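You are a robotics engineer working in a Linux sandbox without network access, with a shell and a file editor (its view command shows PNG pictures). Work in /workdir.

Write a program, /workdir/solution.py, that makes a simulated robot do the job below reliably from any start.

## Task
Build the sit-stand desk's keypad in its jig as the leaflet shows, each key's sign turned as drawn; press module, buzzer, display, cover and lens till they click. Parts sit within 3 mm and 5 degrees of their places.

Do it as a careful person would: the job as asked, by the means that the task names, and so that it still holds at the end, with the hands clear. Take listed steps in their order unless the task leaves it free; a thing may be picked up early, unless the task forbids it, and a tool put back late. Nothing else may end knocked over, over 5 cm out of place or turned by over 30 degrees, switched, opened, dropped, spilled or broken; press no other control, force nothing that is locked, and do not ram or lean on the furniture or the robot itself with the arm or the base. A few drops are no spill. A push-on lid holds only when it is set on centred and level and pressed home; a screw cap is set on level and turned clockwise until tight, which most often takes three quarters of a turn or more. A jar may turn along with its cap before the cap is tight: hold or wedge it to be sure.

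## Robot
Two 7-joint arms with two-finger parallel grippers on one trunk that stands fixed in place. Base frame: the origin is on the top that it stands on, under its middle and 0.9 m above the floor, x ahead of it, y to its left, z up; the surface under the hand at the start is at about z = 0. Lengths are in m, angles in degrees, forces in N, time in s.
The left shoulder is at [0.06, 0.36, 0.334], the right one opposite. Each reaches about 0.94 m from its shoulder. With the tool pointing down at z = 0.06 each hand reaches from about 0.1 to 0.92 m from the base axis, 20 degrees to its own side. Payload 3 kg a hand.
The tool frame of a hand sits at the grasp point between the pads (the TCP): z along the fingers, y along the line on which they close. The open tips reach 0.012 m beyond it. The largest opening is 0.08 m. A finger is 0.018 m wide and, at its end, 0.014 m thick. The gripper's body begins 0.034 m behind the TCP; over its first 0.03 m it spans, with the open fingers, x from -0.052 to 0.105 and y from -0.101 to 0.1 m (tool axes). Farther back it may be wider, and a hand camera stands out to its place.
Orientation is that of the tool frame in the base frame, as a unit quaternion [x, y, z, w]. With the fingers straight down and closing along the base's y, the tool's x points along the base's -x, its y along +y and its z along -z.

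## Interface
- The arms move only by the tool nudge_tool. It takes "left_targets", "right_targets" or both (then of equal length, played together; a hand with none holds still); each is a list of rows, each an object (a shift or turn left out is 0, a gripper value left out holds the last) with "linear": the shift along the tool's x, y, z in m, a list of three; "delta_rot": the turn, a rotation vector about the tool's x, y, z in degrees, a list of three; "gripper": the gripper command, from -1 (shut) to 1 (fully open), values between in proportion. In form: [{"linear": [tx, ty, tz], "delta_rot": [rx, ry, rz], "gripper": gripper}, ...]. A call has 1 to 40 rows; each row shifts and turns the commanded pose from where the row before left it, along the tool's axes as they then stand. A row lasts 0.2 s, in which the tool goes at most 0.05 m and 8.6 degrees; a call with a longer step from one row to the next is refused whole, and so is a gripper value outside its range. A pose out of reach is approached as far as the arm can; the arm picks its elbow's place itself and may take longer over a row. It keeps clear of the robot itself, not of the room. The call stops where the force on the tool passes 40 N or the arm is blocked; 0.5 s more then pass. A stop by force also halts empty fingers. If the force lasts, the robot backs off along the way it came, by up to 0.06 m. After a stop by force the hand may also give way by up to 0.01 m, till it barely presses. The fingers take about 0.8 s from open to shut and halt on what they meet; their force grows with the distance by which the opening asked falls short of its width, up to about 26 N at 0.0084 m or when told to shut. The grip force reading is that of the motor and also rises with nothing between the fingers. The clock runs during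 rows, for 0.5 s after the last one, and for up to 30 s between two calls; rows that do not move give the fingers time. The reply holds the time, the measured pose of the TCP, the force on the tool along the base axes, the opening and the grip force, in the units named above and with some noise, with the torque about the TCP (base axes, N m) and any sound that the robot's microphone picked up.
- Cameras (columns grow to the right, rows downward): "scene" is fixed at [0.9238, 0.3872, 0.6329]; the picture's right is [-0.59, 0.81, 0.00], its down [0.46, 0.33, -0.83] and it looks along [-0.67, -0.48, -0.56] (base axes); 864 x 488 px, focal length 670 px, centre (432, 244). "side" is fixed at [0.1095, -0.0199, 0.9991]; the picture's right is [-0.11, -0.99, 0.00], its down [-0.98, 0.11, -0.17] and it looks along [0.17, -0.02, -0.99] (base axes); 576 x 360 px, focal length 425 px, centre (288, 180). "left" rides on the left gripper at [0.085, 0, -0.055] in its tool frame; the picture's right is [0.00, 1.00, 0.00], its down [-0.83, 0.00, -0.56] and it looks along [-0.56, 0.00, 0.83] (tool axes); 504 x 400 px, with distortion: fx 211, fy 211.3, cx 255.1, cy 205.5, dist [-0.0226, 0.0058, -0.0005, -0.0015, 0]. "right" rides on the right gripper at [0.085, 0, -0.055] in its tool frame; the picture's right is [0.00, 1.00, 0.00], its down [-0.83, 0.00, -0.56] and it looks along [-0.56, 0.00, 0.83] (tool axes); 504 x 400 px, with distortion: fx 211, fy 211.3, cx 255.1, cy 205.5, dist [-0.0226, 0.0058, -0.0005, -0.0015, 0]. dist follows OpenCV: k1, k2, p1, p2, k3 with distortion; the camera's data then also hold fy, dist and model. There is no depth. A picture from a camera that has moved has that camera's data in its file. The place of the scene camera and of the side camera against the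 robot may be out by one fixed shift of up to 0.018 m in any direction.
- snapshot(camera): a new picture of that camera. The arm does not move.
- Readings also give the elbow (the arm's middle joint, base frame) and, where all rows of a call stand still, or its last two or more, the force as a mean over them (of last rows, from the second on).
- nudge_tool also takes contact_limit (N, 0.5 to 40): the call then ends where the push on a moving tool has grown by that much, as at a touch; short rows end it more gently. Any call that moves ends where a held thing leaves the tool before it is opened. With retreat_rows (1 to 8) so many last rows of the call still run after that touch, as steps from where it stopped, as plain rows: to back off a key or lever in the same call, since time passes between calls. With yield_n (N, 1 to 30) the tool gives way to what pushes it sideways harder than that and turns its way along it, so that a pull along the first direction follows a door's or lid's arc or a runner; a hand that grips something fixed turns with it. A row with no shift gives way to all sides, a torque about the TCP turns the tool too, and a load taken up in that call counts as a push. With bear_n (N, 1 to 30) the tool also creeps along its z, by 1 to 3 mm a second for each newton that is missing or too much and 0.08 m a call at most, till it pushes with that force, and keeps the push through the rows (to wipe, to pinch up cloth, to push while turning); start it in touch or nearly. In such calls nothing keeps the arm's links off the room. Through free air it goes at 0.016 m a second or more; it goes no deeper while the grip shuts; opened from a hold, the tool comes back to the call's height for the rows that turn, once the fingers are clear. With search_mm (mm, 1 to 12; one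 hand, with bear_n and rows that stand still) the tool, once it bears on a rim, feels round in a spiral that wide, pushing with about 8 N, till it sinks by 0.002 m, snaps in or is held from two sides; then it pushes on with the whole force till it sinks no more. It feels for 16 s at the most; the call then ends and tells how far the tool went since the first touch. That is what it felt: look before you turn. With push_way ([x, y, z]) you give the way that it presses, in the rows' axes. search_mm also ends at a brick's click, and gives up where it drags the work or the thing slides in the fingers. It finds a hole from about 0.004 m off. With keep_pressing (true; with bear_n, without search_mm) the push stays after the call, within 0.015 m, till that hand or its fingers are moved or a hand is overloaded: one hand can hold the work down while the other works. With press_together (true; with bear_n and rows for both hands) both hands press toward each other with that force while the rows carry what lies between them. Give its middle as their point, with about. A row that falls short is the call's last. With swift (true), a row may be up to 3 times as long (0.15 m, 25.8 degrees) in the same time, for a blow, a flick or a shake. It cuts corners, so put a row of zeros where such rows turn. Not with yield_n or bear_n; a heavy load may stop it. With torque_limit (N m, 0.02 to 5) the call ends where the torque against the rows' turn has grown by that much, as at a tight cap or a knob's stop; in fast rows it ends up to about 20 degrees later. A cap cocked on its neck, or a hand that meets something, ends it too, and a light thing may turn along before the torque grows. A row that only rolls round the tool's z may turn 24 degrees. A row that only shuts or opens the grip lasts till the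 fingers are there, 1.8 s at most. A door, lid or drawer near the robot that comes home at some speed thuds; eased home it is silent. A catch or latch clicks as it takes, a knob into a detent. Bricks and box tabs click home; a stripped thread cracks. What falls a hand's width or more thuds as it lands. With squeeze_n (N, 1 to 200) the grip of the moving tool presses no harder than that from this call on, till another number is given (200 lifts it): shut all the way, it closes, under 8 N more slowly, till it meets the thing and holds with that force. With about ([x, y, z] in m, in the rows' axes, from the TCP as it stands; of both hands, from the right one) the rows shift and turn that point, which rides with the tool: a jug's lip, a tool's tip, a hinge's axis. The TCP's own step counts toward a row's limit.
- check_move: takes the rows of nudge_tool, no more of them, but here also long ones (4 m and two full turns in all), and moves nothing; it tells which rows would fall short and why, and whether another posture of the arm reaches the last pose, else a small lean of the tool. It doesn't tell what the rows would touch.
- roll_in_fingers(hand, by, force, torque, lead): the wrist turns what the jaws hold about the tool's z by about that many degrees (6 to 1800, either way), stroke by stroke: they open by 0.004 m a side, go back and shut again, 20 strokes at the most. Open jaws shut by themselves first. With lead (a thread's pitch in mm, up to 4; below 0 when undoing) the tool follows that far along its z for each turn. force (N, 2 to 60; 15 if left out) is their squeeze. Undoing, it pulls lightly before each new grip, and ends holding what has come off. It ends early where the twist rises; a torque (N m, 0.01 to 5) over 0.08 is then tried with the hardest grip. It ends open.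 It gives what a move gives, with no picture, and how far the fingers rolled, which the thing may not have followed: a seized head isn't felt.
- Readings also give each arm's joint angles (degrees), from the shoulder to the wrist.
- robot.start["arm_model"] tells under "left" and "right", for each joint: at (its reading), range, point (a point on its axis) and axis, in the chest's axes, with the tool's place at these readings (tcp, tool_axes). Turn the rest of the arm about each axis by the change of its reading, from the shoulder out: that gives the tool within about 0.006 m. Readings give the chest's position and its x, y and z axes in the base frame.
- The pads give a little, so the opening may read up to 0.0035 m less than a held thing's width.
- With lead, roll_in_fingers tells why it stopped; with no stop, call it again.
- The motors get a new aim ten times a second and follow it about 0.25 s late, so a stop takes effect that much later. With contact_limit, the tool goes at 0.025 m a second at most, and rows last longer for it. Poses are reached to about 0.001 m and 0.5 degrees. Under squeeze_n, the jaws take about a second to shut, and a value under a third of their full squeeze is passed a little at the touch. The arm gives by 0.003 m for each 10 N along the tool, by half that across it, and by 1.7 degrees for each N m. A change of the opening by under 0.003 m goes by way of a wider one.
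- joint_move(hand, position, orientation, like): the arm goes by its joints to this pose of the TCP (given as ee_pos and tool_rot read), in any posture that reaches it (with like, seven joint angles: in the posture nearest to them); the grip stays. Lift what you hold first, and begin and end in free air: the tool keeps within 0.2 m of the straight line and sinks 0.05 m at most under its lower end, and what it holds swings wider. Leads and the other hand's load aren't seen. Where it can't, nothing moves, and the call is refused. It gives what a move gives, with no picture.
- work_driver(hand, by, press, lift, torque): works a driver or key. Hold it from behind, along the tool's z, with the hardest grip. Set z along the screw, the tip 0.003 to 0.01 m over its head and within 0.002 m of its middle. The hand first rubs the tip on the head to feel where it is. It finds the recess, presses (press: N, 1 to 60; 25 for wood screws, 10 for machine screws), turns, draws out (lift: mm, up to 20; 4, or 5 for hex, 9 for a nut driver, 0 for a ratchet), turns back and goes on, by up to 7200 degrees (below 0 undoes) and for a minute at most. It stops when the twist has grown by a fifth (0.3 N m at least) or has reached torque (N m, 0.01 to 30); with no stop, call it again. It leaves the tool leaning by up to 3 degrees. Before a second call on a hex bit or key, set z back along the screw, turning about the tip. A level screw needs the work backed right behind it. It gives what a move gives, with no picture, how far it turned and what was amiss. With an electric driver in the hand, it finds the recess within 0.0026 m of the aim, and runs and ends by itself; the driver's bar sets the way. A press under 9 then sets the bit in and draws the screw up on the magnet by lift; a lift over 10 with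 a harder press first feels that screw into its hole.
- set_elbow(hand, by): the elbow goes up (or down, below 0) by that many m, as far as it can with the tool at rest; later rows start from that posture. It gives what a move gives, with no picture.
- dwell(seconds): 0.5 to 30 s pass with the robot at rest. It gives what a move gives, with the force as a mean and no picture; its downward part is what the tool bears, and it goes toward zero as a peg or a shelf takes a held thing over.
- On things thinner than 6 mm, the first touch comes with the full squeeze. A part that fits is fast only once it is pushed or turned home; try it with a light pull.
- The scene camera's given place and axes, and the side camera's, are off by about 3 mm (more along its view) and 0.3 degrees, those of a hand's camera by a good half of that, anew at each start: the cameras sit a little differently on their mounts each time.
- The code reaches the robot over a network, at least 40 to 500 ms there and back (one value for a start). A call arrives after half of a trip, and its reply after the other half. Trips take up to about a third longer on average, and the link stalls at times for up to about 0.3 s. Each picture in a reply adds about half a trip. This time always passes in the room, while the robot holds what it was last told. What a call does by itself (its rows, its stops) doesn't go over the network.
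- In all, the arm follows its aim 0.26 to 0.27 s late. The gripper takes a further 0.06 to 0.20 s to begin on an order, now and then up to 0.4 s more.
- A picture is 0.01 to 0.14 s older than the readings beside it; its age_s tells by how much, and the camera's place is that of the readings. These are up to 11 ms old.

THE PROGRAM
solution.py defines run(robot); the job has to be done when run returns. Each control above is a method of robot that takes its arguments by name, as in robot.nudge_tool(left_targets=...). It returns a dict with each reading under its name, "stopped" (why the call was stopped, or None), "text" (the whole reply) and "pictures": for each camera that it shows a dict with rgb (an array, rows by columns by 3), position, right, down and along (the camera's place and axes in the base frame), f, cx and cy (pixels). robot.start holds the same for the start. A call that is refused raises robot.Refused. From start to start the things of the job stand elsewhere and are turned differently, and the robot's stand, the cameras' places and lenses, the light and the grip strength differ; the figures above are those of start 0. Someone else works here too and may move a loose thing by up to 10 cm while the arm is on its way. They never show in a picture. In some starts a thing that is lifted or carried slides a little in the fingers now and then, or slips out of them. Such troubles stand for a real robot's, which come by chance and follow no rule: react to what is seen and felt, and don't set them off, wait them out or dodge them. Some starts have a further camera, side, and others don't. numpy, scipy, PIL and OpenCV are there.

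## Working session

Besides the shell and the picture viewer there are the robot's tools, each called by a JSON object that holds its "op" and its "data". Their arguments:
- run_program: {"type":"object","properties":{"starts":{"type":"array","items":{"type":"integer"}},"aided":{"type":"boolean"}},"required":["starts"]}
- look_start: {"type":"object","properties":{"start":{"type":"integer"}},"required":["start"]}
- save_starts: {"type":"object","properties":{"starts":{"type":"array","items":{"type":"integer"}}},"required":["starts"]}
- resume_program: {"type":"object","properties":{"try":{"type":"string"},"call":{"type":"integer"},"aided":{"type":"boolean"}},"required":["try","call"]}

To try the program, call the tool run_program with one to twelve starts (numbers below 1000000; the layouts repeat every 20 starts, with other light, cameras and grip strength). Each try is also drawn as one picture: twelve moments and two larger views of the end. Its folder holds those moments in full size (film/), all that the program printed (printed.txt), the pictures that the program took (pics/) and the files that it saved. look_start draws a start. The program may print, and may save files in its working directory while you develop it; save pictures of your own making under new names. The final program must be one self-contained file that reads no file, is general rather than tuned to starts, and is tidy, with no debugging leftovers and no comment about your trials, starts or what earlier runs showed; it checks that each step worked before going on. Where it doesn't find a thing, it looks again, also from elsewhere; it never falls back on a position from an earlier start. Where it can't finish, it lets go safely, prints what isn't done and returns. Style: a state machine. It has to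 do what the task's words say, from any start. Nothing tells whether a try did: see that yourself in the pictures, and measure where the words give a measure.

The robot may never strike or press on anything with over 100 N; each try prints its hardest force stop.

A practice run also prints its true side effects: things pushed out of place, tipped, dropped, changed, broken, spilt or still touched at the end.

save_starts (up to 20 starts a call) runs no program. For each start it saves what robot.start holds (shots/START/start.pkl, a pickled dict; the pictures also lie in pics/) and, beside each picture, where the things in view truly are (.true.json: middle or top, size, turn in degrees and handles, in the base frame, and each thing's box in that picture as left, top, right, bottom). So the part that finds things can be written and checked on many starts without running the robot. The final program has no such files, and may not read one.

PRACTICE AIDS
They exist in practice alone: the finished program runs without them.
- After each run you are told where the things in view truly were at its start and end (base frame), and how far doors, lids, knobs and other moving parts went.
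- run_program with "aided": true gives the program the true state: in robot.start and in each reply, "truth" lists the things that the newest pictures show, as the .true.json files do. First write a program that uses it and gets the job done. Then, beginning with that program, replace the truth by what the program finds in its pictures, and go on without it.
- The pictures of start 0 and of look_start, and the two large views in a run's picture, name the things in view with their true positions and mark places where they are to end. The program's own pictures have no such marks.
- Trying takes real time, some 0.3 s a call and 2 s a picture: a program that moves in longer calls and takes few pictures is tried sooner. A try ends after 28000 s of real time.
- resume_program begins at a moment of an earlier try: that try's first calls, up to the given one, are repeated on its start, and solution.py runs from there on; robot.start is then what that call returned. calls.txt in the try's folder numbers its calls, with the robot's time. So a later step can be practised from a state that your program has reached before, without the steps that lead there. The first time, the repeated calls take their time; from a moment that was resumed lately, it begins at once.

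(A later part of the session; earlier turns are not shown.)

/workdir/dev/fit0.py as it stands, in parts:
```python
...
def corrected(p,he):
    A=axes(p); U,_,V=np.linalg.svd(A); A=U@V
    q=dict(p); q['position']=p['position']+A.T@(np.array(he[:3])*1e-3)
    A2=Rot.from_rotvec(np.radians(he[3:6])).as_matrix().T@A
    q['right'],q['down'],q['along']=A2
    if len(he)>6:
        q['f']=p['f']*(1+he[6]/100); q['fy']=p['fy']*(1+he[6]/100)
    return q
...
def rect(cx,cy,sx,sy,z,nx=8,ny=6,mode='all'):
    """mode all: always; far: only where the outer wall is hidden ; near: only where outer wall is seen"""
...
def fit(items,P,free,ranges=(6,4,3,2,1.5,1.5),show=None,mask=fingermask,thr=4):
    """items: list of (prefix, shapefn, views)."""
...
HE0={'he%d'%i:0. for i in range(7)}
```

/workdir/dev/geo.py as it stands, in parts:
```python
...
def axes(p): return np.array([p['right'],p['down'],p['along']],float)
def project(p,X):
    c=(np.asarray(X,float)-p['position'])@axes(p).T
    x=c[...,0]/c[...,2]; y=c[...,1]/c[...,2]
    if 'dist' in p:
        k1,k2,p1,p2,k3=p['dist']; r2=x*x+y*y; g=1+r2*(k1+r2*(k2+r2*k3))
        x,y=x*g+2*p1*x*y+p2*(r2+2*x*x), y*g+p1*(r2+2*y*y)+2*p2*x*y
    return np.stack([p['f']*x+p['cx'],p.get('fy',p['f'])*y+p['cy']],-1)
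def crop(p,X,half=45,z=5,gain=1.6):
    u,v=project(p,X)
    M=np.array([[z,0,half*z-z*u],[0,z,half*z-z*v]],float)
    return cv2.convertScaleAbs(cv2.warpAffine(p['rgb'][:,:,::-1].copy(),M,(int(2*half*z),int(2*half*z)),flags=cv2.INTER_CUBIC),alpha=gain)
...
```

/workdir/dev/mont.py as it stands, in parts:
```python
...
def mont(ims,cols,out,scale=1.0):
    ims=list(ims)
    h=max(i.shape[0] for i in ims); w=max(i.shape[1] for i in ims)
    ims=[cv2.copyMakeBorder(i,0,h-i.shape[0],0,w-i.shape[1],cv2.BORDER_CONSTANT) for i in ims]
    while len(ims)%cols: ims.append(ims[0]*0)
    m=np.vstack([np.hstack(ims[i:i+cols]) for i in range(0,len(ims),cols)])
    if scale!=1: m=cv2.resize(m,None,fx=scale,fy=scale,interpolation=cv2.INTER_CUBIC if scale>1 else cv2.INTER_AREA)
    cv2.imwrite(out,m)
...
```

{"op": "run_program", "data": {"starts": [0,1,2], "aided": true}}

```text
start 0: the program ran to its end; ended at 150 s after 95 calls; force stops 0; side effects: none; picture: runs/004_start0/film.png
truly, at the start (base frame, m): circuit board middle [0.43, 0.085, 0.019], turned -90.0 degrees; key dome middle [0.428, -0.05, 0.013], turned -112.0 degrees; key dome middle [0.367, 0.257, 0.013], turned 53.0 degrees; key dome middle [0.262, 0.181, 0.013], turned 91.0 degrees; key dome middle [0.305, 0.059, 0.013], turned -161.0 degrees; key frame middle [0.214, 0.258, 0.013], turned -15.0 degrees; arrow keycap middle [0.327, -0.077, 0.016], turned -171.0 degrees; arrow keycap middle [0.2, -0.346, 0.016], turned -29.0 degrees; sit keycap middle [0.341, -0.143, 0.016], turned 82.0 degrees; stand keycap middle [0.358, -0.005, 0.016], turned 141.0 degrees; radio module middle [0.336, 0.106, 0.013], turned -151.0 degrees; buzzer middle [0.368, 0.151, 0.013], turned -95.0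 degrees; height display middle [0.284, 0.107, 0.013], turned -11.0 degrees; keypad cover middle [0.453, -0.18, 0.015], turned 87.0 degrees; display lens middle [0.34, -0.312, 0.019], turned -90.0 degrees; spray bottle trigger middle [0.689, 0.221, 0.225], turned to -0.0 degrees (shut 0.0, open 20.0)
truly, at the end (base frame, m): circuit board middle [0.43, 0.085, 0.019], turned -90.0 degrees; key dome middle [0.428, -0.05, 0.013], turned -112.0 degrees; key dome middle [0.367, 0.257, 0.013], turned 53.0 degrees; key dome middle [0.262, 0.181, 0.013], turned 91.0 degrees; key dome middle [0.305, 0.059, 0.013], turned -161.0 degrees; key frame middle [0.214, 0.258, 0.013], turned -15.0 degrees; arrow keycap middle [0.327, -0.077, 0.016], turned -171.0 degrees; arrow keycap middle [0.2, -0.346, 0.016], turned -29.0 degrees; sit keycap middle [0.341, -0.143, 0.016], turned 82.0 degrees; stand keycap middle [0.358, -0.005, 0.016], turned 141.0 degrees; radio module middle [0.336, 0.106, 0.013], turned -151.0 degrees; buzzer middle [0.368, 0.151, 0.013], turned -95.0 degrees; height display middle [0.284, 0.107, 0.013], turned -11.0 degrees; keypad cover middle [0.453, -0.18, 0.015], turned 87.0 degrees; display lens middle [0.34, -0.312, 0.019], turned -90.0 degrees; sponge middle [0.43, 0.41, 0.016]
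truly, parts that move: spray bottle trigger turns from 0 (shut) to 20 (open) degrees: -0 at the start, -0 to -0 on the way, -0 at the end
8, 0.025]}, {'name': 'arrow keycap', 'centre': [0.2, -0.346, 0.016], 'size': [0.026, 0.026, 0.016], 'yaw': -29.0, 'tilt': 0, 'foot_top_z': [0.008, 0.025]}, {'name': 'sit keycap', 'centre': [0.341, -0.143, 0.016], 'size': [0.026, 0.026, 0.016], 'yaw': 82.0, 'tilt': 0, 'foot_top_z': [0.008, 0.025]}, {'name': 'stand keycap', 'centre': [0.358, -0.005, 0.016], 'size': [0.026, 0.026, 0.016], 'yaw': 141.0, 'tilt': 0, 'foot_top_z': [0.008, 0.025]}, {'name': 'radio module', 'centre': [0.336, 0.106, 0.013], 'size': [0.018, 0.012, 0.01], 'yaw': -151.0, 'tilt': 0, 'foot_top_z': [0.008, 0.018]}, {'name': 'buzzer', 'centre': [0.368, 0.151, 0.013], 'size': [0.012, 0.012, 0.01], 'yaw': -95.0, 'tilt': 0, 'foot_top_z': [0.008, 0.018]}, {'name': 'height display', 'centre': [0.284, 0.107, 0.013], 'size': [0.046, 0.024, 0.01], 'yaw': -11.0, 'tilt': 0, 'foot_top_z': [0.008, 0.018]}, {'name': 'keypad cover', 'centre': [0.453, -0.18, 0.015], 'size': [0.21, 0.058, 0.014], 'yaw': 87.0, 'tilt': 0, 'foot_top_z': [0.008, 0.022]}, {'name': 'display lens', 'centre': [0.34, -0.312, 0.019], 'size': [0.05, 0.027, 0.006], 'yaw': -90.0, 'tilt': 0, 'foot_top_z': [0.016, 0.022]}, {'name': 'sponge', 'centre': [0.43, 0.41, 0.016], 'corners': [[0.473, 0.378, 0.003], [0.443, 0.462, 0.003], [0.387, 0.442, 0.017], [0.417, 0.358, 0.029]], 'top_z': 0.032}], 'pictures': {}}
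right to [ 0.33 -0.05  0.15] err mm [-267.1 -754.9  599.5] [ -0.    -0.17 -57.48] None 124.7 [0.0, -0.2, 0.1] 0.0799
left to [0.33   0.071  0.2212] err mm [  1.9 185.1  30.9] [14.57 14.24 35.03] None 127.8 [-0.5, 0.2, -0.3] 0.0802
right to [ 0.33 -0.05  0.15] err mm [-267.1 -755.   599.4] [ -0.    -0.17 -57.48] None 131.0 [-0.1, -0.6, 0.5] 0.0
left to [0.33   0.071  0.2212] err mm [  1.6 185.   31. ] [14.47 14.35 35.09] None 132.0 [-0.1, -0.1, -0.1] 0.0802
right to [ 0.33 -0.05  0.15] err mm [-268.2 -755.8  598.8] [ -0.06  -0.16 -57.52] None 135.7 [-0.4, 0.2, 0.1] 0.04
left to [0.33   0.071  0.2212] err mm [  1.6 185.   31. ] [14.47 14.35 35.09] None 136.7 [0.9, 1.2, -0.1] 0.0802
right to [ 0.33 -0.05  0.15] err mm [-267.8 -756.2  598.6] [ -0.12   0.24 -57.33] None 140.3 [0.3, -0.3, 0.2] 0.04
left to [0.33   0.071  0.2212] err mm [  1.6 185.   31. ] [14.47 14.35 35.09] None 141.3 [-0.1, -0.1, 0.8] 0.0802
right to [ 0.33 -0.05  0.15] err mm [-267.8 -756.1  599.3] [ -0.24  -0.24 -57.23] None 148.3 [0.0, -0.1, 0.2] 0.0799
left to [0.33   0.071  0.2212] err mm [  1.6 185.   31. ] [14.47 14.35 35.09] None 149.3 [-0.8, -0.1, -0.1] 0.0802

start 1: the program ran to its end; ended at 131 s after 95 calls; force stops 0; side effects: none; picture: runs/004_start1/film.png
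truly, at the start (base frame, m): circuit board middle [0.43, 0.185, 0.019], turned -90.0 degrees; key dome middle [0.239, 0.281, 0.013], turned 90.0 degrees; key dome middle [0.389, 0.057, 0.013], turned -119.0 degrees; key dome middle [0.374, 0.006, 0.013], turned -109.0 degrees; key dome middle [0.337, 0.246, 0.013], turned 18.0 degrees; key frame middle [0.245, 0.359, 0.013], turned -174.0 degrees; arrow keycap middle [0.353, -0.052, 0.016], turned -42.0 degrees; arrow keycap middle [0.265, -0.31, 0.008], turned -172.0 degrees; sit keycap middle [0.428, 0.052, 0.016], turned -103.0 degrees; stand keycap middle [0.371, -0.112, 0.016], turned 26.0 degrees; radio module middle [0.339, 0.107, 0.013], turned 54.0 degrees; buzzer middle [0.325, 0.045, 0.013], turned 61.0 degrees; height display middle [0.29, -0.084, 0.013], turned -5.0 degrees; keypad cover middle [0.43, -0.085, 0.015], turned -90.0 degrees; display lens middle [0.34, -0.212, 0.019], turned -90.0 degrees; spray bottle trigger middle [0.73, 0.375, 0.225], turned to -0.0 degrees (shut 0.0, open 20.0)
truly, at the end (base frame, m): circuit board middle [0.431, 0.185, 0.019], turned -90.0 degrees; key dome middle [0.24, 0.28, 0.013], turned 90.0 degrees; key dome middle [0.39, 0.057, 0.013], turned -119.0 degrees; key dome middle [0.375, 0.006, 0.013], turned -109.0 degrees; key dome middle [0.337, 0.246, 0.013], turned 18.0 degrees; key frame middle [0.245, 0.358, 0.013], turned -173.0 degrees; arrow keycap middle [0.354, -0.052, 0.016], turned -42.0 degrees; arrow keycap middle [0.265, -0.31, 0.008], turned -172.0 degrees; sit keycap middle [0.429, 0.052, 0.016], turned -103.0 degrees; stand keycap middle [0.372, -0.112, 0.016], turned 26.0 degrees; radio module middle [0.34, 0.107, 0.013], turned 54.0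 degrees; buzzer middle [0.326, 0.044, 0.013], turned 61.0 degrees; height display middle [0.291, -0.085, 0.013], turned -5.0 degrees; keypad cover middle [0.431, -0.085, 0.015], turned -90.0 degrees; display lens middle [0.341, -0.212, 0.019], turned -90.0 degrees; blue assembly board middle [0.336, 0.05, 0.008], turned -90.0 degrees
truly, parts that move: spray bottle trigger turns from 0 (shut) to 20 (open) degrees: -0 at the start, -0 to -0 on the way, -0 at the end
, 0.016], 'size': [0.026, 0.026, 0.016], 'yaw': -42.0, 'tilt': 0, 'foot_top_z': [0.008, 0.025]}, {'name': 'arrow keycap', 'centre': [0.265, -0.31, 0.008], 'size': [0.026, 0.026, 0.016], 'yaw': -172.0, 'tilt': 0, 'foot_top_z': [0.0, 0.017]}, {'name': 'sit keycap', 'centre': [0.429, 0.052, 0.016], 'size': [0.026, 0.026, 0.016], 'yaw': -103.0, 'tilt': 0, 'foot_top_z': [0.008, 0.025]}, {'name': 'stand keycap', 'centre': [0.372, -0.112, 0.016], 'size': [0.026, 0.026, 0.016], 'yaw': 26.0, 'tilt': 0, 'foot_top_z': [0.008, 0.025]}, {'name': 'radio module', 'centre': [0.34, 0.107, 0.013], 'size': [0.018, 0.012, 0.01], 'yaw': 54.0, 'tilt': 0, 'foot_top_z': [0.008, 0.018]}, {'name': 'buzzer', 'centre': [0.326, 0.044, 0.013], 'size': [0.012, 0.012, 0.01], 'yaw': 61.0, 'tilt': 0, 'foot_top_z': [0.008, 0.018]}, {'name': 'height display', 'centre': [0.291, -0.085, 0.013], 'size': [0.046, 0.024, 0.01], 'yaw': -5.0, 'tilt': 0, 'foot_top_z': [0.008, 0.018]}, {'name': 'keypad cover', 'centre': [0.431, -0.085, 0.015], 'size': [0.21, 0.058, 0.014], 'yaw': -90.0, 'tilt': 0, 'foot_top_z': [0.008, 0.022]}, {'name': 'display lens', 'centre': [0.341, -0.212, 0.019], 'size': [0.05, 0.027, 0.006], 'yaw': -90.0, 'tilt': 0, 'foot_top_z': [0.016, 0.022]}, {'name': 'blue assembly board', 'centre': [0.336, 0.05, 0.008], 'size': [0.62, 0.28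, 0.016], 'yaw': -90.0, 'tilt': 0, 'foot_top_z': [0.0, 0.016]}], 'pictures': {}}
right to [ 0.33 -0.05  0.15] err mm [-1.4  2.4 -0.3] [-0.08  0.24 -0.16] None 109.1 [-0.5, 0.2, 1.3] 0.0798
left to [0.33   0.071  0.2212] err mm [ 1.9 -1.  -1.7] [-0.08 -0.06 -0.15] None 114.0 [0.6, -0.1, 0.2] 0.0803
right to [ 0.33 -0.05  0.15] err mm [-1.4  2.3 -0.4] [-0.08  0.24 -0.16] None 116.6 [0.4, 0.0, -0.7] 0.0001
left to [0.33   0.071  0.2212] err mm [ 1.7 -1.  -1.2] [-0.15 -0.07  0.03] None 117.3 [0.5, 0.8, 0.3] 0.0803
right to [ 0.33 -0.05  0.15] err mm [-0.1  0.8 -0.7] [ 0.11  0.04 -0.23] None 120.1 [0.0, -0.6, 0.4] 0.0399
left to [0.33   0.071  0.2212] err mm [ 1.7 -1.  -1.2] [-0.15 -0.07  0.03] None 120.8 [-0.3, -0.6, 0.2] 0.0803
right to [ 0.33 -0.05  0.15] err mm [ 0.6  0.3 -0.2] [ 0.   -0.11 -0.23] None 123.6 [0.3, 0.2, -0.5] 0.0399
left to [0.33   0.071  0.2212] err mm [ 1.7 -1.1 -1.2] [-0.15 -0.07  0.03] None 124.3 [0.0, -0.4, 0.2] 0.0803
right to [ 0.33 -0.05  0.15] err mm [ 0.   0.7 -0.1] [-0.11  0.11  0.11] None 130.5 [0.2, -0.7, 0.3] 0.0799
left to [0.33   0.071  0.2212] err mm [ 1.7 -1.1 -1.2] [-0.15 -0.07  0.03] None 131.2 [-0.5, -0.4, 0.1] 0.0803

start 2: the program ran to its end; ended at 125 s after 95 calls; force stops 1, the hardest at 40 N; side effects: none; picture: runs/004_start2/film.png
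truly, at the start (base frame, m): circuit board middle [0.38, 0.235, 0.019], turned -90.0 degrees; key dome middle [0.333, 0.448, 0.005], turned 134.0 degrees; key dome middle [0.45, 0.312, 0.005], turned -81.0 degrees; key dome middle [0.149, 0.058, 0.013], turned -95.0 degrees; key dome middle [0.224, 0.349, 0.013], turned -51.0 degrees; key frame middle [0.312, 0.146, 0.013], turned -88.0 degrees; arrow keycap middle [0.433, 0.092, 0.014], turned -77.0 degrees; arrow keycap middle [0.203, -0.136, 0.016], turned -179.0 degrees; sit keycap middle [0.244, -0.158, 0.016], turned 94.0 degrees; stand keycap middle [0.302, -0.054, 0.016], turned -180.0 degrees; radio module middle [0.271, 0.401, 0.013], turned 32.0 degrees; buzzer middle [0.292, 0.285, 0.013], turned 61.0 degrees; height display middle [0.313, 0.337, 0.013], turned 129.0 degrees; keypad cover middle [0.376, -0.137, 0.015], turned -82.0 degrees; display lens middle [0.29, -0.162, 0.019], turned -90.0 degrees; keypad leaflet middle [0.57, 0.054, 0.133], turned -92.0 degrees
truly, at the end (base frame, m): circuit board middle [0.38, 0.235, 0.019], turned -90.0 degrees; key dome middle [0.333, 0.448, 0.005], turned 134.0 degrees; key dome middle [0.45, 0.312, 0.005], turned -81.0 degrees; key dome middle [0.149, 0.058, 0.013], turned -95.0 degrees; key dome middle [0.224, 0.349, 0.013], turned -51.0 degrees; key frame middle [0.312, 0.146, 0.013], turned -88.0 degrees; arrow keycap middle [0.433, 0.092, 0.014], turned -77.0 degrees; arrow keycap middle [0.203, -0.136, 0.016], turned -179.0 degrees; sit keycap middle [0.244, -0.158, 0.016], turned 94.0 degrees; stand keycap middle [0.302, -0.054, 0.016], turned -180.0 degrees; radio module middle [0.271, 0.401, 0.013], turned 32.0 degrees; buzzer middle [0.292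, 0.285, 0.013], turned 61.0 degrees; height display middle [0.313, 0.337, 0.013], turned 129.0 degrees; keypad cover middle [0.376, -0.137, 0.015], turned -82.0 degrees; display lens middle [0.29, -0.162, 0.019], turned -90.0 degrees; blue assembly board middle [0.285, 0.1, 0.008], turned -90.0 degrees
, 'size': [0.026, 0.026, 0.016], 'yaw': -77.0, 'tilt': 22, 'foot_top_z': [0.0, 0.027]}, {'name': 'arrow keycap', 'centre': [0.203, -0.136, 0.016], 'size': [0.026, 0.026, 0.016], 'yaw': -179.0, 'tilt': 0, 'foot_top_z': [0.008, 0.025]}, {'name': 'sit keycap', 'centre': [0.244, -0.158, 0.016], 'size': [0.026, 0.026, 0.016], 'yaw': 94.0, 'tilt': 0, 'foot_top_z': [0.008, 0.025]}, {'name': 'stand keycap', 'centre': [0.302, -0.054, 0.016], 'size': [0.026, 0.026, 0.016], 'yaw': -180.0, 'tilt': 0, 'foot_top_z': [0.008, 0.025]}, {'name': 'radio module', 'centre': [0.271, 0.401, 0.013], 'size': [0.018, 0.012, 0.01], 'yaw': 32.0, 'tilt': 0, 'foot_top_z': [0.008, 0.018]}, {'name': 'buzzer', 'centre': [0.292, 0.285, 0.013], 'size': [0.012, 0.012, 0.01], 'yaw': 61.0, 'tilt': 0, 'foot_top_z': [0.008, 0.018]}, {'name': 'height display', 'centre': [0.313, 0.337, 0.013], 'size': [0.046, 0.024, 0.01], 'yaw': 129.0, 'tilt': 0, 'foot_top_z': [0.008, 0.018]}, {'name': 'keypad cover', 'centre': [0.376, -0.137, 0.015], 'size': [0.21, 0.058, 0.014], 'yaw': -82.0, 'tilt': 0, 'foot_top_z': [0.008, 0.022]}, {'name': 'display lens', 'centre': [0.29, -0.162, 0.019], 'size': [0.05, 0.027, 0.006], 'yaw': -90.0, 'tilt': 0, 'foot_top_z': [0.016, 0.022]}, {'name': 'blue assembly board', 'centre': [0.285, 0.1, 0.008], 'size': [0.62, 0.28, 0.016], 'yaw': -90.0, 'tilt': 0, 'foot_top_z': [0.0, 0.016]}], 'pictures': {}}
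right to [ 0.33 -0.05  0.15] err mm [ 0.9 -1.1  0.2] [ 0.16 -0.    0.08] None 105.7 [0.4, -0.5, 0.1] 0.0799
left to [0.33   0.071  0.2212] err mm [ -1.9 212.5  38.7] [16.59 16.42 40.28] None 107.7 [-0.2, -0.2, -0.6] 0.0802
right to [ 0.33 -0.05  0.15] err mm [ 0.8 -1.1  0.2] [ 0.16 -0.    0.08] None 110.2 [-0.5, 0.3, -0.6] 0.0002
left to [0.33   0.071  0.2212] err mm [ -1.4 212.7  38.6] [16.41 16.45 40.36] None 111.0 [-0.1, 0.6, 0.2] 0.0802
right to [ 0.33 -0.05  0.15] err mm [0.1 0.3 0.2] [-0.06 -0.15  0.18] None 113.8 [-0.7, 0.1, -0.1] 0.04
left to [0.33   0.071  0.2212] err mm [ -1.4 212.7  38.6] [16.41 16.45 40.36] None 114.6 [0.4, 0.3, 0.0] 0.0802
right to [ 0.33 -0.05  0.15] err mm [0.1 0.8 0.1] [-0.11 -0.11 -0.11] None 117.4 [-1.2, -0.9, 0.2] 0.04
left to [0.33   0.071  0.2212] err mm [ -1.4 212.7  38.6] [16.41 16.45 40.36] None 118.2 [0.2, 0.0, 0.2] 0.0802
right to [ 0.33 -0.05  0.15] err mm [0.5 0.8 0.7] [ 0.23 -0.11 -0.11] None 124.3 [0.2, -0.3, 1.0] 0.0799
left to [0.33   0.071  0.2212] err mm [ -1.4 212.7  38.6] [16.41 16.45 40.36] None 125.1 [-0.3, -0.2, -0.1] 0.0802
```

```bash
cd /workdir; for s in 0 1 2; do echo == $s; grep -v "^left_\|chest" runs/004_start$s/printed.txt | head -$([ $s = 1 ] && echo 95 || echo 3) | cut -c1-420 | grep -v "right_\(tool\|mom\|open\|fing\|joint\|elbow\)"| sed 's/right to \[[^]]*\] err mm//' ; done
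```

```text
== 0
 [  52.2 -190.9  154.3] [  0.08  -0.25 -57.59] None 81.8 [-0.2, 0.3, 0.5] 0.0
small steps
 [ 104.4 -380.2  307.4] [  0.08  -0.25 -57.59] None 82.8 [-0.6, -1.6, -0.5] 0.0
== 1
 [  52.  -264.5  160.6] [  0.08  -0.08 -59.87] None 69.0 [0.4, 0.5, 0.9] 0.0
small steps
 [ 307.8 -351.7  161. ] [  0.17  -0.17 -59.51] None 71.9 [0.3, -1.0, -0.6] 0.0
   off [255.8 -87.2   0.4]
 [ 508.8 -171.5  159.2] [ -0.08  -0.08 -59.62] None 73.9 [-0.6, 0.1, 0.9] 0.0
   off [201.  180.2  -1.8]
 [561.3  52.9 156.3] [  0.08  -0.08 -59.51] None 75.7 [0.0, 0.6, 0.6] 0.0
   off [ 52.5 224.4  -2.9]
 [479.2 234.  153.8] [  0.08  -0.08 -59.51] None 77.8 [-0.9, 0.4, 0.4] 0.0
   off [-82.1 181.1  -2.5]
 [479.  234.  153.8] [  0.08  -0.08 -59.51] None 78.6 [0.6, -0.3, 0.0] 0.0
   off [-82.  181.1  -2.5]
 [478.5 233.2 153.8] [  0.08  -0.08 -59.51] None 79.4 [-0.4, -0.2, -0.8] 0.0
   off [-82.2 180.3  -2.5]
 [478.1 233.2 153.8] [  0.08  -0.08 -59.51] None 80.2 [-0.4, 0.2, -0.4] 0.0
   off [-82.3 180.3  -2.5]
 [477.8 233.2 153.8] [  0.08  -0.08 -59.51] None 80.9 [0.5, 0.1, -0.1] 0.0
   off [-82.3 180.3  -2.5]
 [477.  233.3 153.9] [  0.08  -0.08 -59.51] None 81.7 [0.0, -0.4, 0.5] 0.0
   off [-83.4 180.4  -2.4]
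 [477.3 233.3 153.9] [  0.08  -0.08 -59.51] None 82.5 [0.1, -0.3, 0.5] 0.0
   off [-83.4 180.4  -2.4]
 [477.6 233.3 154.7] [  0.08  -0.08 -59.51] None 83.2 [0.6, -0.1, -0.2] 0.0
   off [-83.4 180.4  -1.6]
 [477.9 233.3 154.6] [  0.08  -0.08 -59.51] None 84.0 [0.1, 0.3, -0.4] 0.0
   off [-83.4 180.4  -1.7]
 [478.2 233.3 154.6] [  0.08  -0.08 -59.51] None 84.8 [-0.1, -0.9, 1.2] 0.0
   off [-83.4 180.4  -1.7]
 [478.5 233.3 154.6] [  0.08  -0.08 -59.51] None 85.7 [-0.5, 0.0, 0.5] 0.0
   off [-83.4 180.4  -1.7]
 [479.  234.3 154.8] [  0.08  -0.08 -59.51] None 86.7 [0.8, 0.2, -0.8] 0.0
   off [-82.9 181.4  -6.5]
 [478.6 234.2 154.8] [  0.08  -0.08 -59.51] None 87.6 [0.9, -0.3, -1.1] 0.0
   off [-83.3 181.3 -11.5]
 [478.6 233.3 155.2] [  0.08   0.08 -59.51] None 88.6 [-0.2, -0.7, 0.9] 0.0
   off [-83.3 180.4 -16.1]
 [478.6 233.4 154.9] [  0.08  -0.08 -59.51] None 89.6 [-0.2, 0.3, 0.4] 0.0
   off [-83.3 180.5 -21.4]
 [478.5 233.2 154.9] [  0.08  -0.08 -59.51] None 90.5 [0.0, 0.4, 0.8] 0.0
   off [-83.4 180.3 -26.4]
   dwell off [-83.4 180.3 -26.4]
 [478.8 231.5 158.9] [  0.42   0.42 -59.51] stopped in row 24 (right hand): the force on the tool changed by as much as was asked; the commanded pose now lies on the row's line, as far along as the tool got 98.4 [-0.2, -0.4, 0.4] 0.0
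clock: 98.4
right_ee_pos: [0.1669, 0.0586, 0.0126]
right_force: [-0.2, -0.4, 0.4]
right joints allow a turn about the tool's z of: [20.0, -300.0]
stopped in row 24 (right hand): the force on the tool changed by as much as was asked; the commanded pose now lies on the row's line, as far along as the tool got
 [0.2 0.  0.9] [-0.11 -0.03 -0.  ] None 99.7 [-2.4, 1.0, 2.0] 0.0
   z [0.1671 0.0586 0.0125]
 [0.2 0.  1.9] [-0.11 -0.03 -0.  ] None 101.1 [0.1, -0.4, 5.2] 0.0
   z [0.1671 0.0586 0.0125]
 [0.2 0.  2.9] [-0.22 -0.06 -0.  ] None 102.5 [0.3, -1.3, 8.1] 0.0
   z [0.1671 0.0586 0.0125]
 [0.2 0.  3.9] [-0.11 -0.03 -0.  ] None 103.9 [-1.2, -1.6, 10.2] 0.0
   z [0.1671 0.0586 0.0125]
 [0.2 0.  4.9] [-0.11 -0.03 -0.  ] None 105.2 [-2.3, -1.5, 12.4] 0.0
   z [0.1671 0.0586 0.0125]
clock: 105.2
right_ee_pos: [0.1671, 0.0586, 0.0125]
right_force: [-2.3, -1.5, 12.4]
right_mean force: [-2.13, -1.09, 13.01]
right joints allow a turn about the tool's z of: [20.0, -300.0]
 [-1.2  2.1  0. ] [0.   0.32 0.08] None 107.4 [0.0, 0.0, 0.0] 0.0798
{'stopped': None, 'text': "right hand would fall short: row 3 (row 3: the arm would meet the robot's body; short by 0.619 m and 0.0 degrees; no clear posture reaches the last pose from here)", 'right hand would fall short': "row 3 (row 3: the arm would meet the robot's body; short by 0.619 m and 0.0 degrees; no clear posture reaches the last pose from here)", 'truth': [{'name': 'circuit board', 'centre': [0.431, 0.18
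 [-1.4  2.4 -0.3] [-0.08  0.24 -0.16] None 109.1 [-0.5, 0.2, 1.3] 0.0798
left to [0.33   0.071  0.2212] err mm [ 1.9 -1.  -1.7] [-0.08 -0.06 -0.15] None 114.0 [0.6, -0.1, 0.2] 0.0803
 [-1.4  2.3 -0.4] [-0.08  0.24 -0.16] None 116.6 [0.4, 0.0, -0.7] 0.0001
left to [0.33   0.071  0.2212] err mm [ 1.7 -1.  -1.2] [-0.15 -0.07  0.03] None 117.3 [0.5, 0.8, 0.3] 0.0803
 [-0.1  0.8 -0.7] [ 0.11  0.04 -0.23] None 120.1 [0.0, -0.6, 0.4] 0.0399
left to [0.33   0.071  0.2212] err mm [ 1.7 -1.  -1.2] [-0.15 -0.07  0.03] None 120.8 [-0.3, -0.6, 0.2] 0.0803
 [ 0.6  0.3 -0.2] [ 0.   -0.11 -0.23] None 123.6 [0.3, 0.2, -0.5] 0.0399
left to [0.33   0.071  0.2212] err mm [ 1.7 -1.1 -1.2] [-0.15 -0.07  0.03] None 124.3 [0.0, -0.4, 0.2] 0.0803
 [ 0.   0.7 -0.1] [-0.11  0.11  0.11] None 130.5 [0.2, -0.7, 0.3] 0.0799
left to [0.33   0.071  0.2212] err mm [ 1.7 -1.1 -1.2] [-0.15 -0.07  0.03] None 131.2 [-0.5, -0.4, 0.1] 0.0803
== 2
 [  94.8 -328.3  174.3] [ -0.    -0.17 -65.76] None 69.1 [0.5, -0.1, 0.3] 0.0001
small steps
 [ 441.9 -443.4  179.5] [ -0.34   0.34 -65.76] stopped in row 10 (right hand): the force on the tool passed its limit at 40 N (the readings are from after the stop); the commanded pose is now the measured one 71.9 [-0.7, -0.2, 0.1] 0.0001
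```

```bash
cd /workdir; python3 -c "
import pickle,numpy as np
from scipy.spatial.transform import Rotation as Rot
for st in (1,):
  sh=pickle.load(open(f'runs/004_start{st}/shots.pkl','rb'))
  for s in sh[:18]:
    r=s['read'];h=s['cam']
    R=Rot.from_quat(r[h+'_tool_rot']).as_matrix()
    b=[t['centre'] for t in s['truth'] if t['name'] in('circuit board',)]
    print(h,r[h+'_ee_pos'],round(np.degrees(np.arctan2(-R[0,1],R[1,1]))),r[h+'_joint angles'],r['chest position'],r['chest axes'][0],b,r['stopped'],[ (k,r[k]) for k in r if not k.startswith(('left_','right_','chest','text','clock','stopped'))])
"; cat runs/004_start1/calls.txt | sed -n 20,32p
```

```text
right [0.289, 0.0512, 0.0722] 0 [36.5, 26.0, 16.3, 127.0, 24.7, 52.5, 33.0] [0.0, -0.0, 0.334] [1.0, 0.0001, 0.0] [[0.43, 0.185, 0.019]] None [("right joints allow a turn about the tool's z of", [90.0, -300.0])]
right [0.2801, 0.0495, 0.078] 0 [57.3, 15.8, 4.0, 143.7, -3.1, 20.7, 64.0] [0.0, -0.0, 0.334] [1.0, 0.0, 0.0] [[0.43, 0.185, 0.019]] None [("right joints allow a turn about the tool's z of", [100.0, -310.0])]
right [0.2418, 0.0485, 0.0823] 0 [91.1, 14.4, -24.7, 147.4, -48.9, 17.0, 114.3] [0.0, -0.0, 0.334] [1.0, 0.0, 0.0] [[0.43, 0.185, 0.019]] None [("right joints allow a turn about the tool's z of", [60.0, -330.0])]
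right [0.271, 0.0751, 0.0749] 50 [52.5, 29.2, 9.8, 117.3, 1.5, 62.9, 11.3] [0.0, -0.0, 0.334] [1.0, 0.0, 0.0] [[0.43, 0.185, 0.019]] None [("right joints allow a turn about the tool's z of", [130.0, -260.0])]
right [0.2497, 0.0541, 0.0738] 90 [49.3, 16.0, 14.0, 145.2, -11.9, 19.5, -15.9] [0.0, -0.0, 0.334] [1.0, 0.0, 0.0] [[0.43, 0.185, 0.019]] None [("right joints allow a turn about the tool's z of", [180.0, -230.0])]
right [0.2504, 0.0892, 0.0813] 90 [59.8, 31.0, 11.6, 113.6, -17.4, 69.7, -7.2] [0.0, -0.0, 0.334] [1.0, 0.0, 0.0] [[0.43, 0.185, 0.019]] None [("right joints allow a turn about the tool's z of", [150.0, -230.0])]
right [0.2581, 0.0426, 0.0891] 135 [20.8, 15.6, 39.7, 149.0, 17.2, 15.8, -92.2] [0.0, -0.0, 0.334] [1.0, 0.0, 0.0] [[0.43, 0.185, 0.019]] None [("right joints allow a turn about the tool's z of", [230.0, -170.0])]
right [0.2201, 0.0498, 0.0772] 180 [38.7, 15.1, 26.2, 147.8, -21.1, 19.5, -95.7] [0.0, -0.0, 0.334] [1.0, 0.0, 0.0] [[0.43, 0.185, 0.019]] None [("right joints allow a turn about the tool's z of", [270.0, -140.0])]
right [0.2104, 0.0498, 0.0708] 180 [68.3, 15.7, 7.1, 144.7, -76.4, 36.0, -34.9] [0.0, -0.0, 0.334] [1.0, 0.0, 0.0] [[0.43, 0.185, 0.019]] None [("right joints allow a turn about the tool's z of", [150.0, -170.0])]
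left [0.2895, 0.0511, 0.0716] 0 [27.9, 17.2, 16.6, 141.5, 24.4, 49.7, 24.6] [0.0, -0.0, 0.334] [1.0, -0.0001, 0.0] [[0.43, 0.185, 0.019]] None [("left joints allow a turn about the tool's z of", [290.0, -100.0])]
left [0.2804, 0.0499, 0.0785] 0 [43.2, 6.9, 10.3, 159.1, -3.8, 14.1, 57.2] [0.0, -0.0, 0.334] [1.0, 0.0, 0.0] [[0.43, 0.185, 0.019]] None [("left joints allow a turn about the tool's z of", [310.0, -70.0])]
left [0.2419, 0.0505, 0.0831] 0 [147.8, 26.0, -63.2, 163.9, 48.0, 4.0, 39.3] [-0.0001, -0.0, 0.334] [1.0, 0.0001, 0.0] [[0.43, 0.185, 0.019]] None [("left joints allow a turn about the tool's z of", [330.0, -80.0])]
left [0.271, 0.0247, 0.0748] -50 [106.7, 29.0, -48.4, 133.6, 28.0, 62.0, -14.9] [0.0, -0.0, 0.334] [1.0, 0.0, 0.0] [[0.43, 0.185, 0.019]] None [("left joints allow a turn about the tool's z of", [210.0, -150.0])]
left [0.2497, 0.0449, 0.0753] -90 [109.8, 9.6, -44.1, 160.2, 27.5, 14.3, -50.7] [0.0, -0.0, 0.334] [1.0, 0.0, 0.0] [[0.43, 0.185, 0.019]] None [("left joints allow a turn about the tool's z of", [170.0, -200.0])]
left [0.2496, 0.0103, 0.083] -90 [117.4, 29.0, -48.8, 134.0, 9.5, 59.0, -31.1] [0.0, -0.0, 0.334] [1.0, 0.0, 0.0] [[0.43, 0.185, 0.019]] None [("left joints allow a turn about the tool's z of", [190.0, -90.0])]
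left [0.2574, 0.0561, 0.0901] -135 [93.8, 3.6, -34.7, 159.8, 51.7, 21.3, -124.9] [0.0, -0.0, 0.334] [1.0, 0.0, 0.0] [[0.43, 0.185, 0.019]] None [("left joints allow a turn about the tool's z of", [80.0, -250.0])]
left [0.2199, 0.0494, 0.0784] 180 [99.7, 4.4, -33.8, 164.4, 11.2, 12.2, -125.2] [0.0, -0.0, 0.334] [1.0, 0.0, 0.0] [[0.43, 0.185, 0.019]] None [("left joints allow a turn about the tool's z of", [90.0, -280.0])]
left [0.2109, 0.0501, 0.0726] 180 [158.4, 36.0, -73.4, 168.5, -18.0, -1.2, -73.0] [-0.0001, -0.0, 0.334] [1.0, 0.0001, 0.0] [[0.43, 0.185, 0.019]] None [("left joints allow a turn about the tool's z of", [180.0, -160.0])]
20 26.2 s snapshot
21 28.2 s nudge_tool
22 28.3 s snapshot
23 30.1 s nudge_tool
24 30.1 s snapshot
25 33.2 s nudge_tool
26 36.7 s nudge_tool
27 40.3 s nudge_tool
28 40.4 s snapshot
29 42.2 s nudge_tool
30 42.2 s snapshot
31 45.5 s nudge_tool
32 45.6 s snapshot
```

```bash
cd /workdir; python3 -c "
import sys; sys.path.insert(0,'dev')
from geo import *; from mont import *
sh=pickle.load(open('runs/004_start1/shots.pkl','rb'))
g=[s for s in sh if s['tag']=='grip']; me=[s for s in sh if s['tag']=='self']
ims=[cv2.resize(np.ascontiguousarray(s['pic']['rgb'][::-1,::-1,::-1][60:,60:444]),None,fx=1.25,fy=1.25,interpolation=cv2.INTER_CUBIC) for s in (g[0],g[2],g[3],g[4])]
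ims+=[crop(s['pic'],[0.33,-0.05,0.15],40,5.5) for s in (g[1],g[3])]
ims+=[crop(me[1]['pic'],[0.33,-0.05,0.15],55,4),crop(me[2]['pic'],[0.33,-0.05,0.15],80,2.8)]
mont(ims,4,'v/a.png')
"
```

```text
(no output)
```

View /workdir/v/a.png

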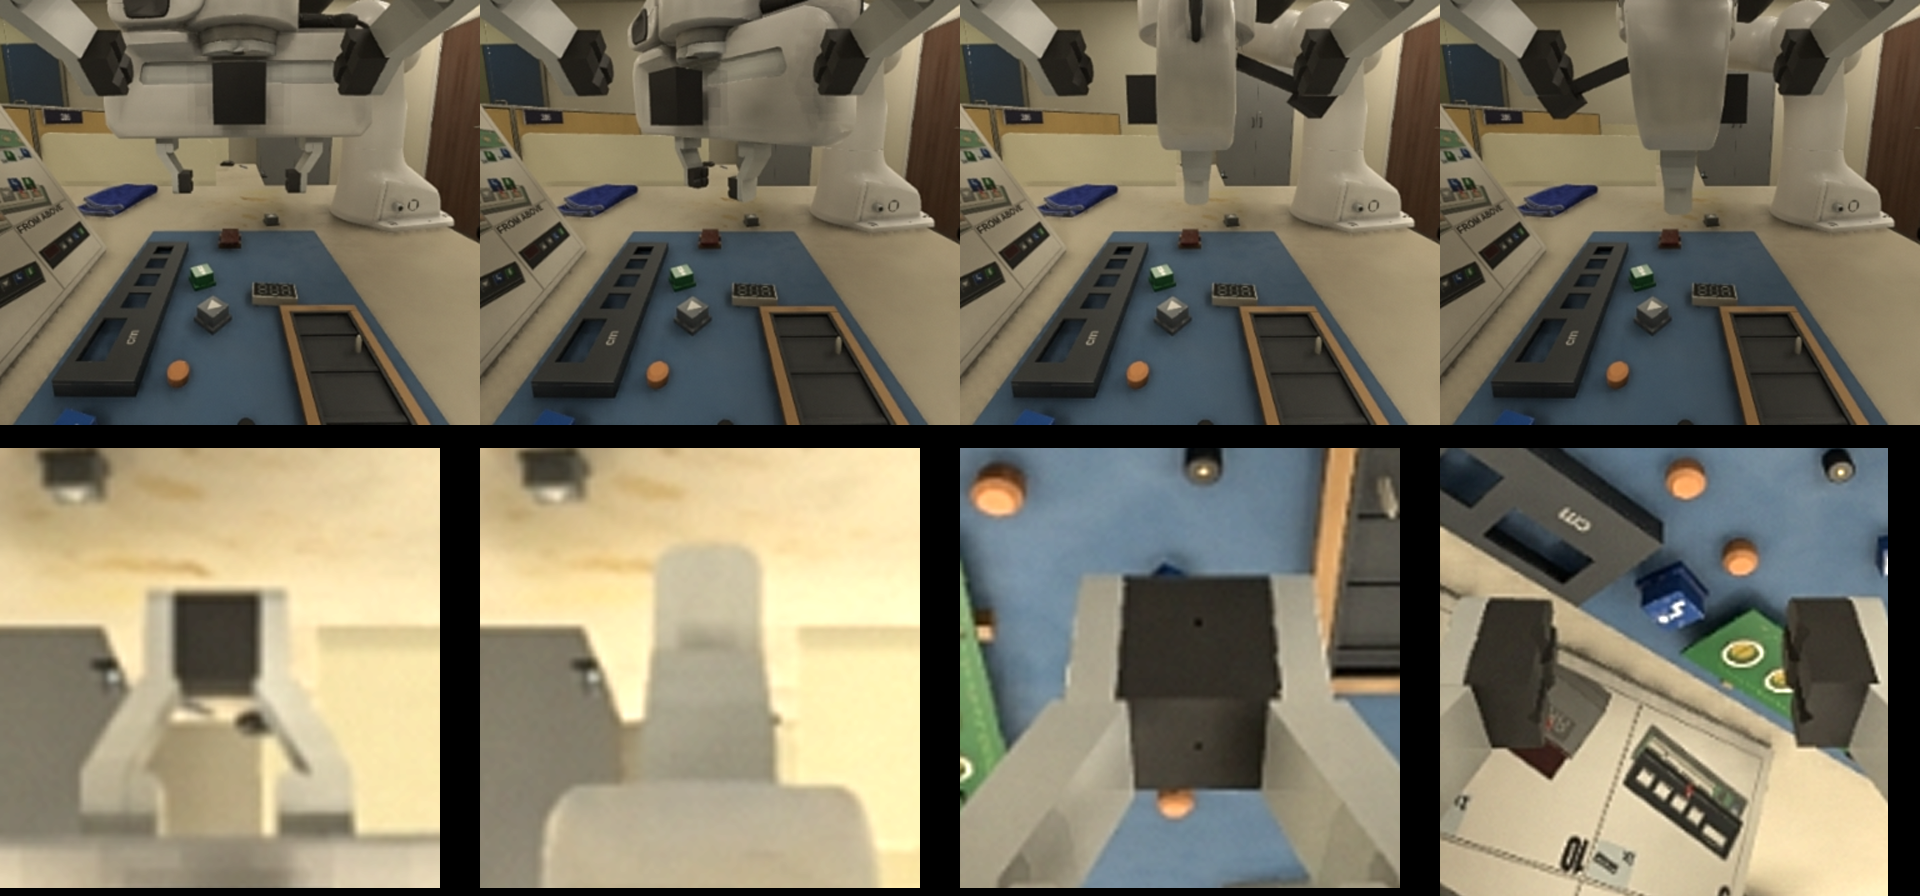

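```bash
cd /workdir; cat > dev/m4.py <<'EOF'
from fit0 import *
def jig(P):
    o=[rect(0,0,P['JL'],P['JW'],0,30,10,'all'),rect(0,0,P['Jl'],P['Jw'],0,30,10,'all')]
    return np.vstack(o)
hes=['he%d'%i for i in range(6)]
cal={}
for st,J in ((0,(250,-50)),(1,(250,50)),(2,(200,100))):
    sh=pickle.load(open(f'runs/004_start{st}/shots.pkl','rb'))
    for h in ('right','left'):
        V=[s['pic'] for s in sh if s['tag']=='cal' and s['cam']==h]
        print('==',st,h,V[0]['f'],V[0]['cx'],V[0]['cy'],V[0]['dist'])
        P=dict(HE0,x=J[0],y=J[1],z=15.4,yaw=-90,JL=227.2,JW=75.2,Jl=211.2,Jw=59.2)
        import io,contextlib
        with contextlib.redirect_stdout(io.StringIO()): P=fit([('',jig,V)],P,['x','y','yaw']+hes[:3],ranges=(8,6,4))
        P=fit([('',jig,V)],P,['x','y','z','yaw']+hes,ranges=(3,2,1.5))
        cal[st,h]=P
        P=fit([('',jig,V)],P,['x','y','z','yaw','he6','JL','JW','Jl','Jw']+hes,ranges=(1.5,))
pickle.dump(cal,open('dev/cal4.pkl','wb'))
EOF
python3 dev/m4.py | sed 's/(0\.[0-9]*)//g'
```

```text
== 0 right 211.0 255.1 205.5 [-0.0226  0.0058 -0.0005 -0.0015  0.    ]
x=249.65 y=-49.94 z=16.16 yaw=-90.04 he0=1.96 he1=-0.78 he2=-1.09 he3=-0.03 he4=0.02 he5=-0.05
med|r| [0.11, 0.14, 0.11, 0.11, 0.15, 0.2, 0.11, 0.14, 0.25]
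x=249.65 y=-49.97 z=16.03 yaw=-90.00 he6=0.14 JL=228.28 JW=75.48 Jl=212.53 Jw=59.53 he0=1.95 he1=-0.63 he2=-1.87 he3=0.03 he4=0.03 he5=-0.08
med|r| [0.13, 0.12, 0.1, 0.12, 0.16, 0.19, 0.13, 0.14, 0.29]
== 0 left 211.0 255.1 205.5 [-0.0226  0.0058 -0.0005 -0.0015  0.    ]
x=251.11 y=-49.71 z=15.53 yaw=-90.09 he0=-0.48 he1=-0.91 he2=-5.11 he3=0.08 he4=-0.27 he5=-0.02
med|r| [0.36, 0.33, 0.22, 0.14, 0.17, 0.15, 0.19, 0.25, 0.15]
x=251.06 y=-49.68 z=15.77 yaw=-90.03 he6=0.31 JL=224.31 JW=74.10 Jl=208.89 Jw=58.72 he0=-0.78 he1=-1.04 he2=-4.00 he3=0.02 he4=-0.18 he5=-0.06
med|r| [0.33, 0.12, 0.19, 0.15, 0.09, 0.1, 0.14, 0.13, 0.12]
== 1 right 211.0 255.1 205.5 [-0.0226  0.0058 -0.0005 -0.0015  0.    ]
x=249.86 y=50.13 z=15.91 yaw=-90.12 he0=-0.76 he1=-1.38 he2=0.99 he3=-0.12 he4=0.22 he5=0.10
med|r| [0.23, 0.26, 0.25, 0.14, 0.24, 0.2, 0.14, 0.22, 0.08]
x=249.87 y=50.18 z=15.87 yaw=-90.13 he6=0.39 JL=227.35 JW=75.06 Jl=211.85 Jw=59.40 he0=-0.68 he1=-1.38 he2=0.33 he3=-0.13 he4=0.20 he5=0.10
med|r| [0.13, 0.17, 0.27, 0.08, 0.1, 0.16, 0.06, 0.12, 0.1]
== 1 left 211.0 255.1 205.5 [-0.0226  0.0058 -0.0005 -0.0015  0.    ]
x=250.72 y=49.18 z=15.88 yaw=-90.15 he0=-1.02 he1=0.41 he2=0.82 he3=-0.18 he4=0.10 he5=0.11
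med|r| [0.16, 0.17, 0.13, 0.11, 0.13, 0.17, 0.2, 0.17, 0.2]
x=250.72 y=49.20 z=15.93 yaw=-90.16 he6=0.13 JL=226.56 JW=74.83 Jl=211.02 Jw=59.16 he0=-1.07 he1=0.47 he2=0.93 he3=-0.16 he4=0.12 he5=0.12
med|r| [0.09, 0.12, 0.16, 0.06, 0.11, 0.16, 0.13, 0.14, 0.15]
== 2 right 211.0 255.1 205.5 [-0.0226  0.0058 -0.0005 -0.0015  0.    ]
x=199.57 y=99.90 z=16.30 yaw=-90.00 he0=0.92 he1=-1.21 he2=-0.56 he3=-0.34 he4=-0.03 he5=0.12
med|r| [0.17, 0.16, 0.15, 0.15, 0.23, 0.19, 0.15, 0.17, 0.2]
x=199.56 y=99.90 z=16.36 yaw=-89.99 he6=0.15 JL=226.60 JW=74.85 Jl=211.07 Jw=59.23 he0=0.93 he1=-1.15 he2=-0.53 he3=-0.33 he4=-0.03 he5=0.10
med|r| [0.12, 0.18, 0.08, 0.07, 0.17, 0.19, 0.09, 0.08, 0.12]
== 2 left 211.0 255.1 205.5 [-0.0226  0.0058 -0.0005 -0.0015  0.    ]
x=201.00 y=99.30 z=15.88 yaw=-89.98 he0=1.29 he1=-1.49 he2=-3.56 he3=0.02 he4=-0.02 he5=-0.00
med|r| [0.22, 0.14, 0.11, 0.1, 0.14, 0.13, 0.12, 0.15, 0.21]
x=201.01 y=99.29 z=15.87 yaw=-89.97 he6=0.13 JL=227.44 JW=75.19 Jl=211.77 Jw=59.46 he0=1.27 he1=-1.47 he2=-3.99 he3=0.02 he4=-0.01 he5=-0.02
med|r| [0.17, 0.1, 0.11, 0.09, 0.08, 0.11, 0.08, 0.1, 0.29]
```

```bash
cd /workdir; cat > dev/m5.py <<'EOF'
from fit0 import *
cal=pickle.load(open('dev/cal4.pkl','rb'))
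sh=pickle.load(open('runs/004_start1/shots.pkl','rb'))
g=[s for s in sh if s['tag']=='grip']
he=[cal[1,'left']['he%d'%i] for i in range(7)]
def plane(p,o,ex,ey,x0,x1,y0,y1,res,grid=0.01):
    xs=np.arange(x0,x1,res); ys=np.arange(y1,y0,-res)
    X=o+xs[None,:,None]*ex+ys[:,None,None]*ey
    uv=project(p,X).astype(np.float32)
    im=cv2.convertScaleAbs(cv2.remap(p['rgb'][:,:,::-1].copy(),uv[...,0],uv[...,1],cv2.INTER_CUBIC),alpha=1.4)
    for i in np.arange(np.ceil(x0/grid),x1/grid):
        for j in np.arange(np.ceil(y0/grid),y1/grid):
            cv2.drawMarker(im,(int(round((i*grid-x0)/res)),int(round((y1-j*grid)/res))),(0,0,255) if (i%5==0 or j%5==0) else (255,0,255),cv2.MARKER_CROSS,7 if i==0 or j==0 else 3,1)
    return im
ims=[]
for k,ax,w in ((4,0,(-0.07,0.12)),(0,1,(-0.11,0.11))):
    s=g[k]; o=np.array(s['read']['right_ee_pos'])+[0.0008,-0.001,0]; R=Rot.from_quat(s['read']['right_tool_rot']).as_matrix()
    ims.append(plane(corrected(s['pic'],he),o,R[:,ax],-R[:,2],w[0],w[1],-0.02,0.14,0.00025))
mont(ims,2,'v/a.png')
# leaflet corners by triangulation
sh=pickle.load(open('runs/002_start0/shots.pkl','rb')); L=[r['pictures']['right'] for t,r in sh][1:]
def ray(p,u,v):
    u,v=503-u,399-v
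    K=np.array([[p['f'],0,p['cx']],[0,p['fy'],p['cy']],[0,0,1]]); x,y=cv2.undistortPoints(np.array([[[u,v]]],float),K,p['dist'])[0,0]
    d=axes(p).T@[x,y,1]; return p['position'],d/np.linalg.norm(d)
def tri(rs):
    A=sum(np.eye(3)-np.outer(d,d) for o,d in rs); b=sum((np.eye(3)-np.outer(d,d))@o for o,d in rs); return np.linalg.solve(A,b)
print('bottom left',tri([ray(L[4],215,354),ray(L[5],594-504,354),ray(L[11],215,281),ray(L[10],591-504,278)]))
print('bottom right',tri([ray(L[8],1899-1512,314),ray(L[7],1908-1512,399)]))
print('top left',tri([ray(L[3],229,71),ray(L[2],604-504,70)]))
print([t for t,r in sh for t in r['truth'] if 'leaf' in t['name']][:1])
EOF
python3 dev/m5.py
```

```text
bottom left [0.54584338 0.15466538 0.00486818]
bottom right [ 0.52555522 -0.27325006 -0.00836782]
top left [0.69909037 0.14513949 0.26734189]
[{'name': 'keypad leaflet', 'centre': [0.626, -0.059, 0.133], 'size': [0.42, 0.193, 0.265], 'yaw': -94.0, 'tilt': 0, 'foot_top_z': [0.0, 0.265]}]
```

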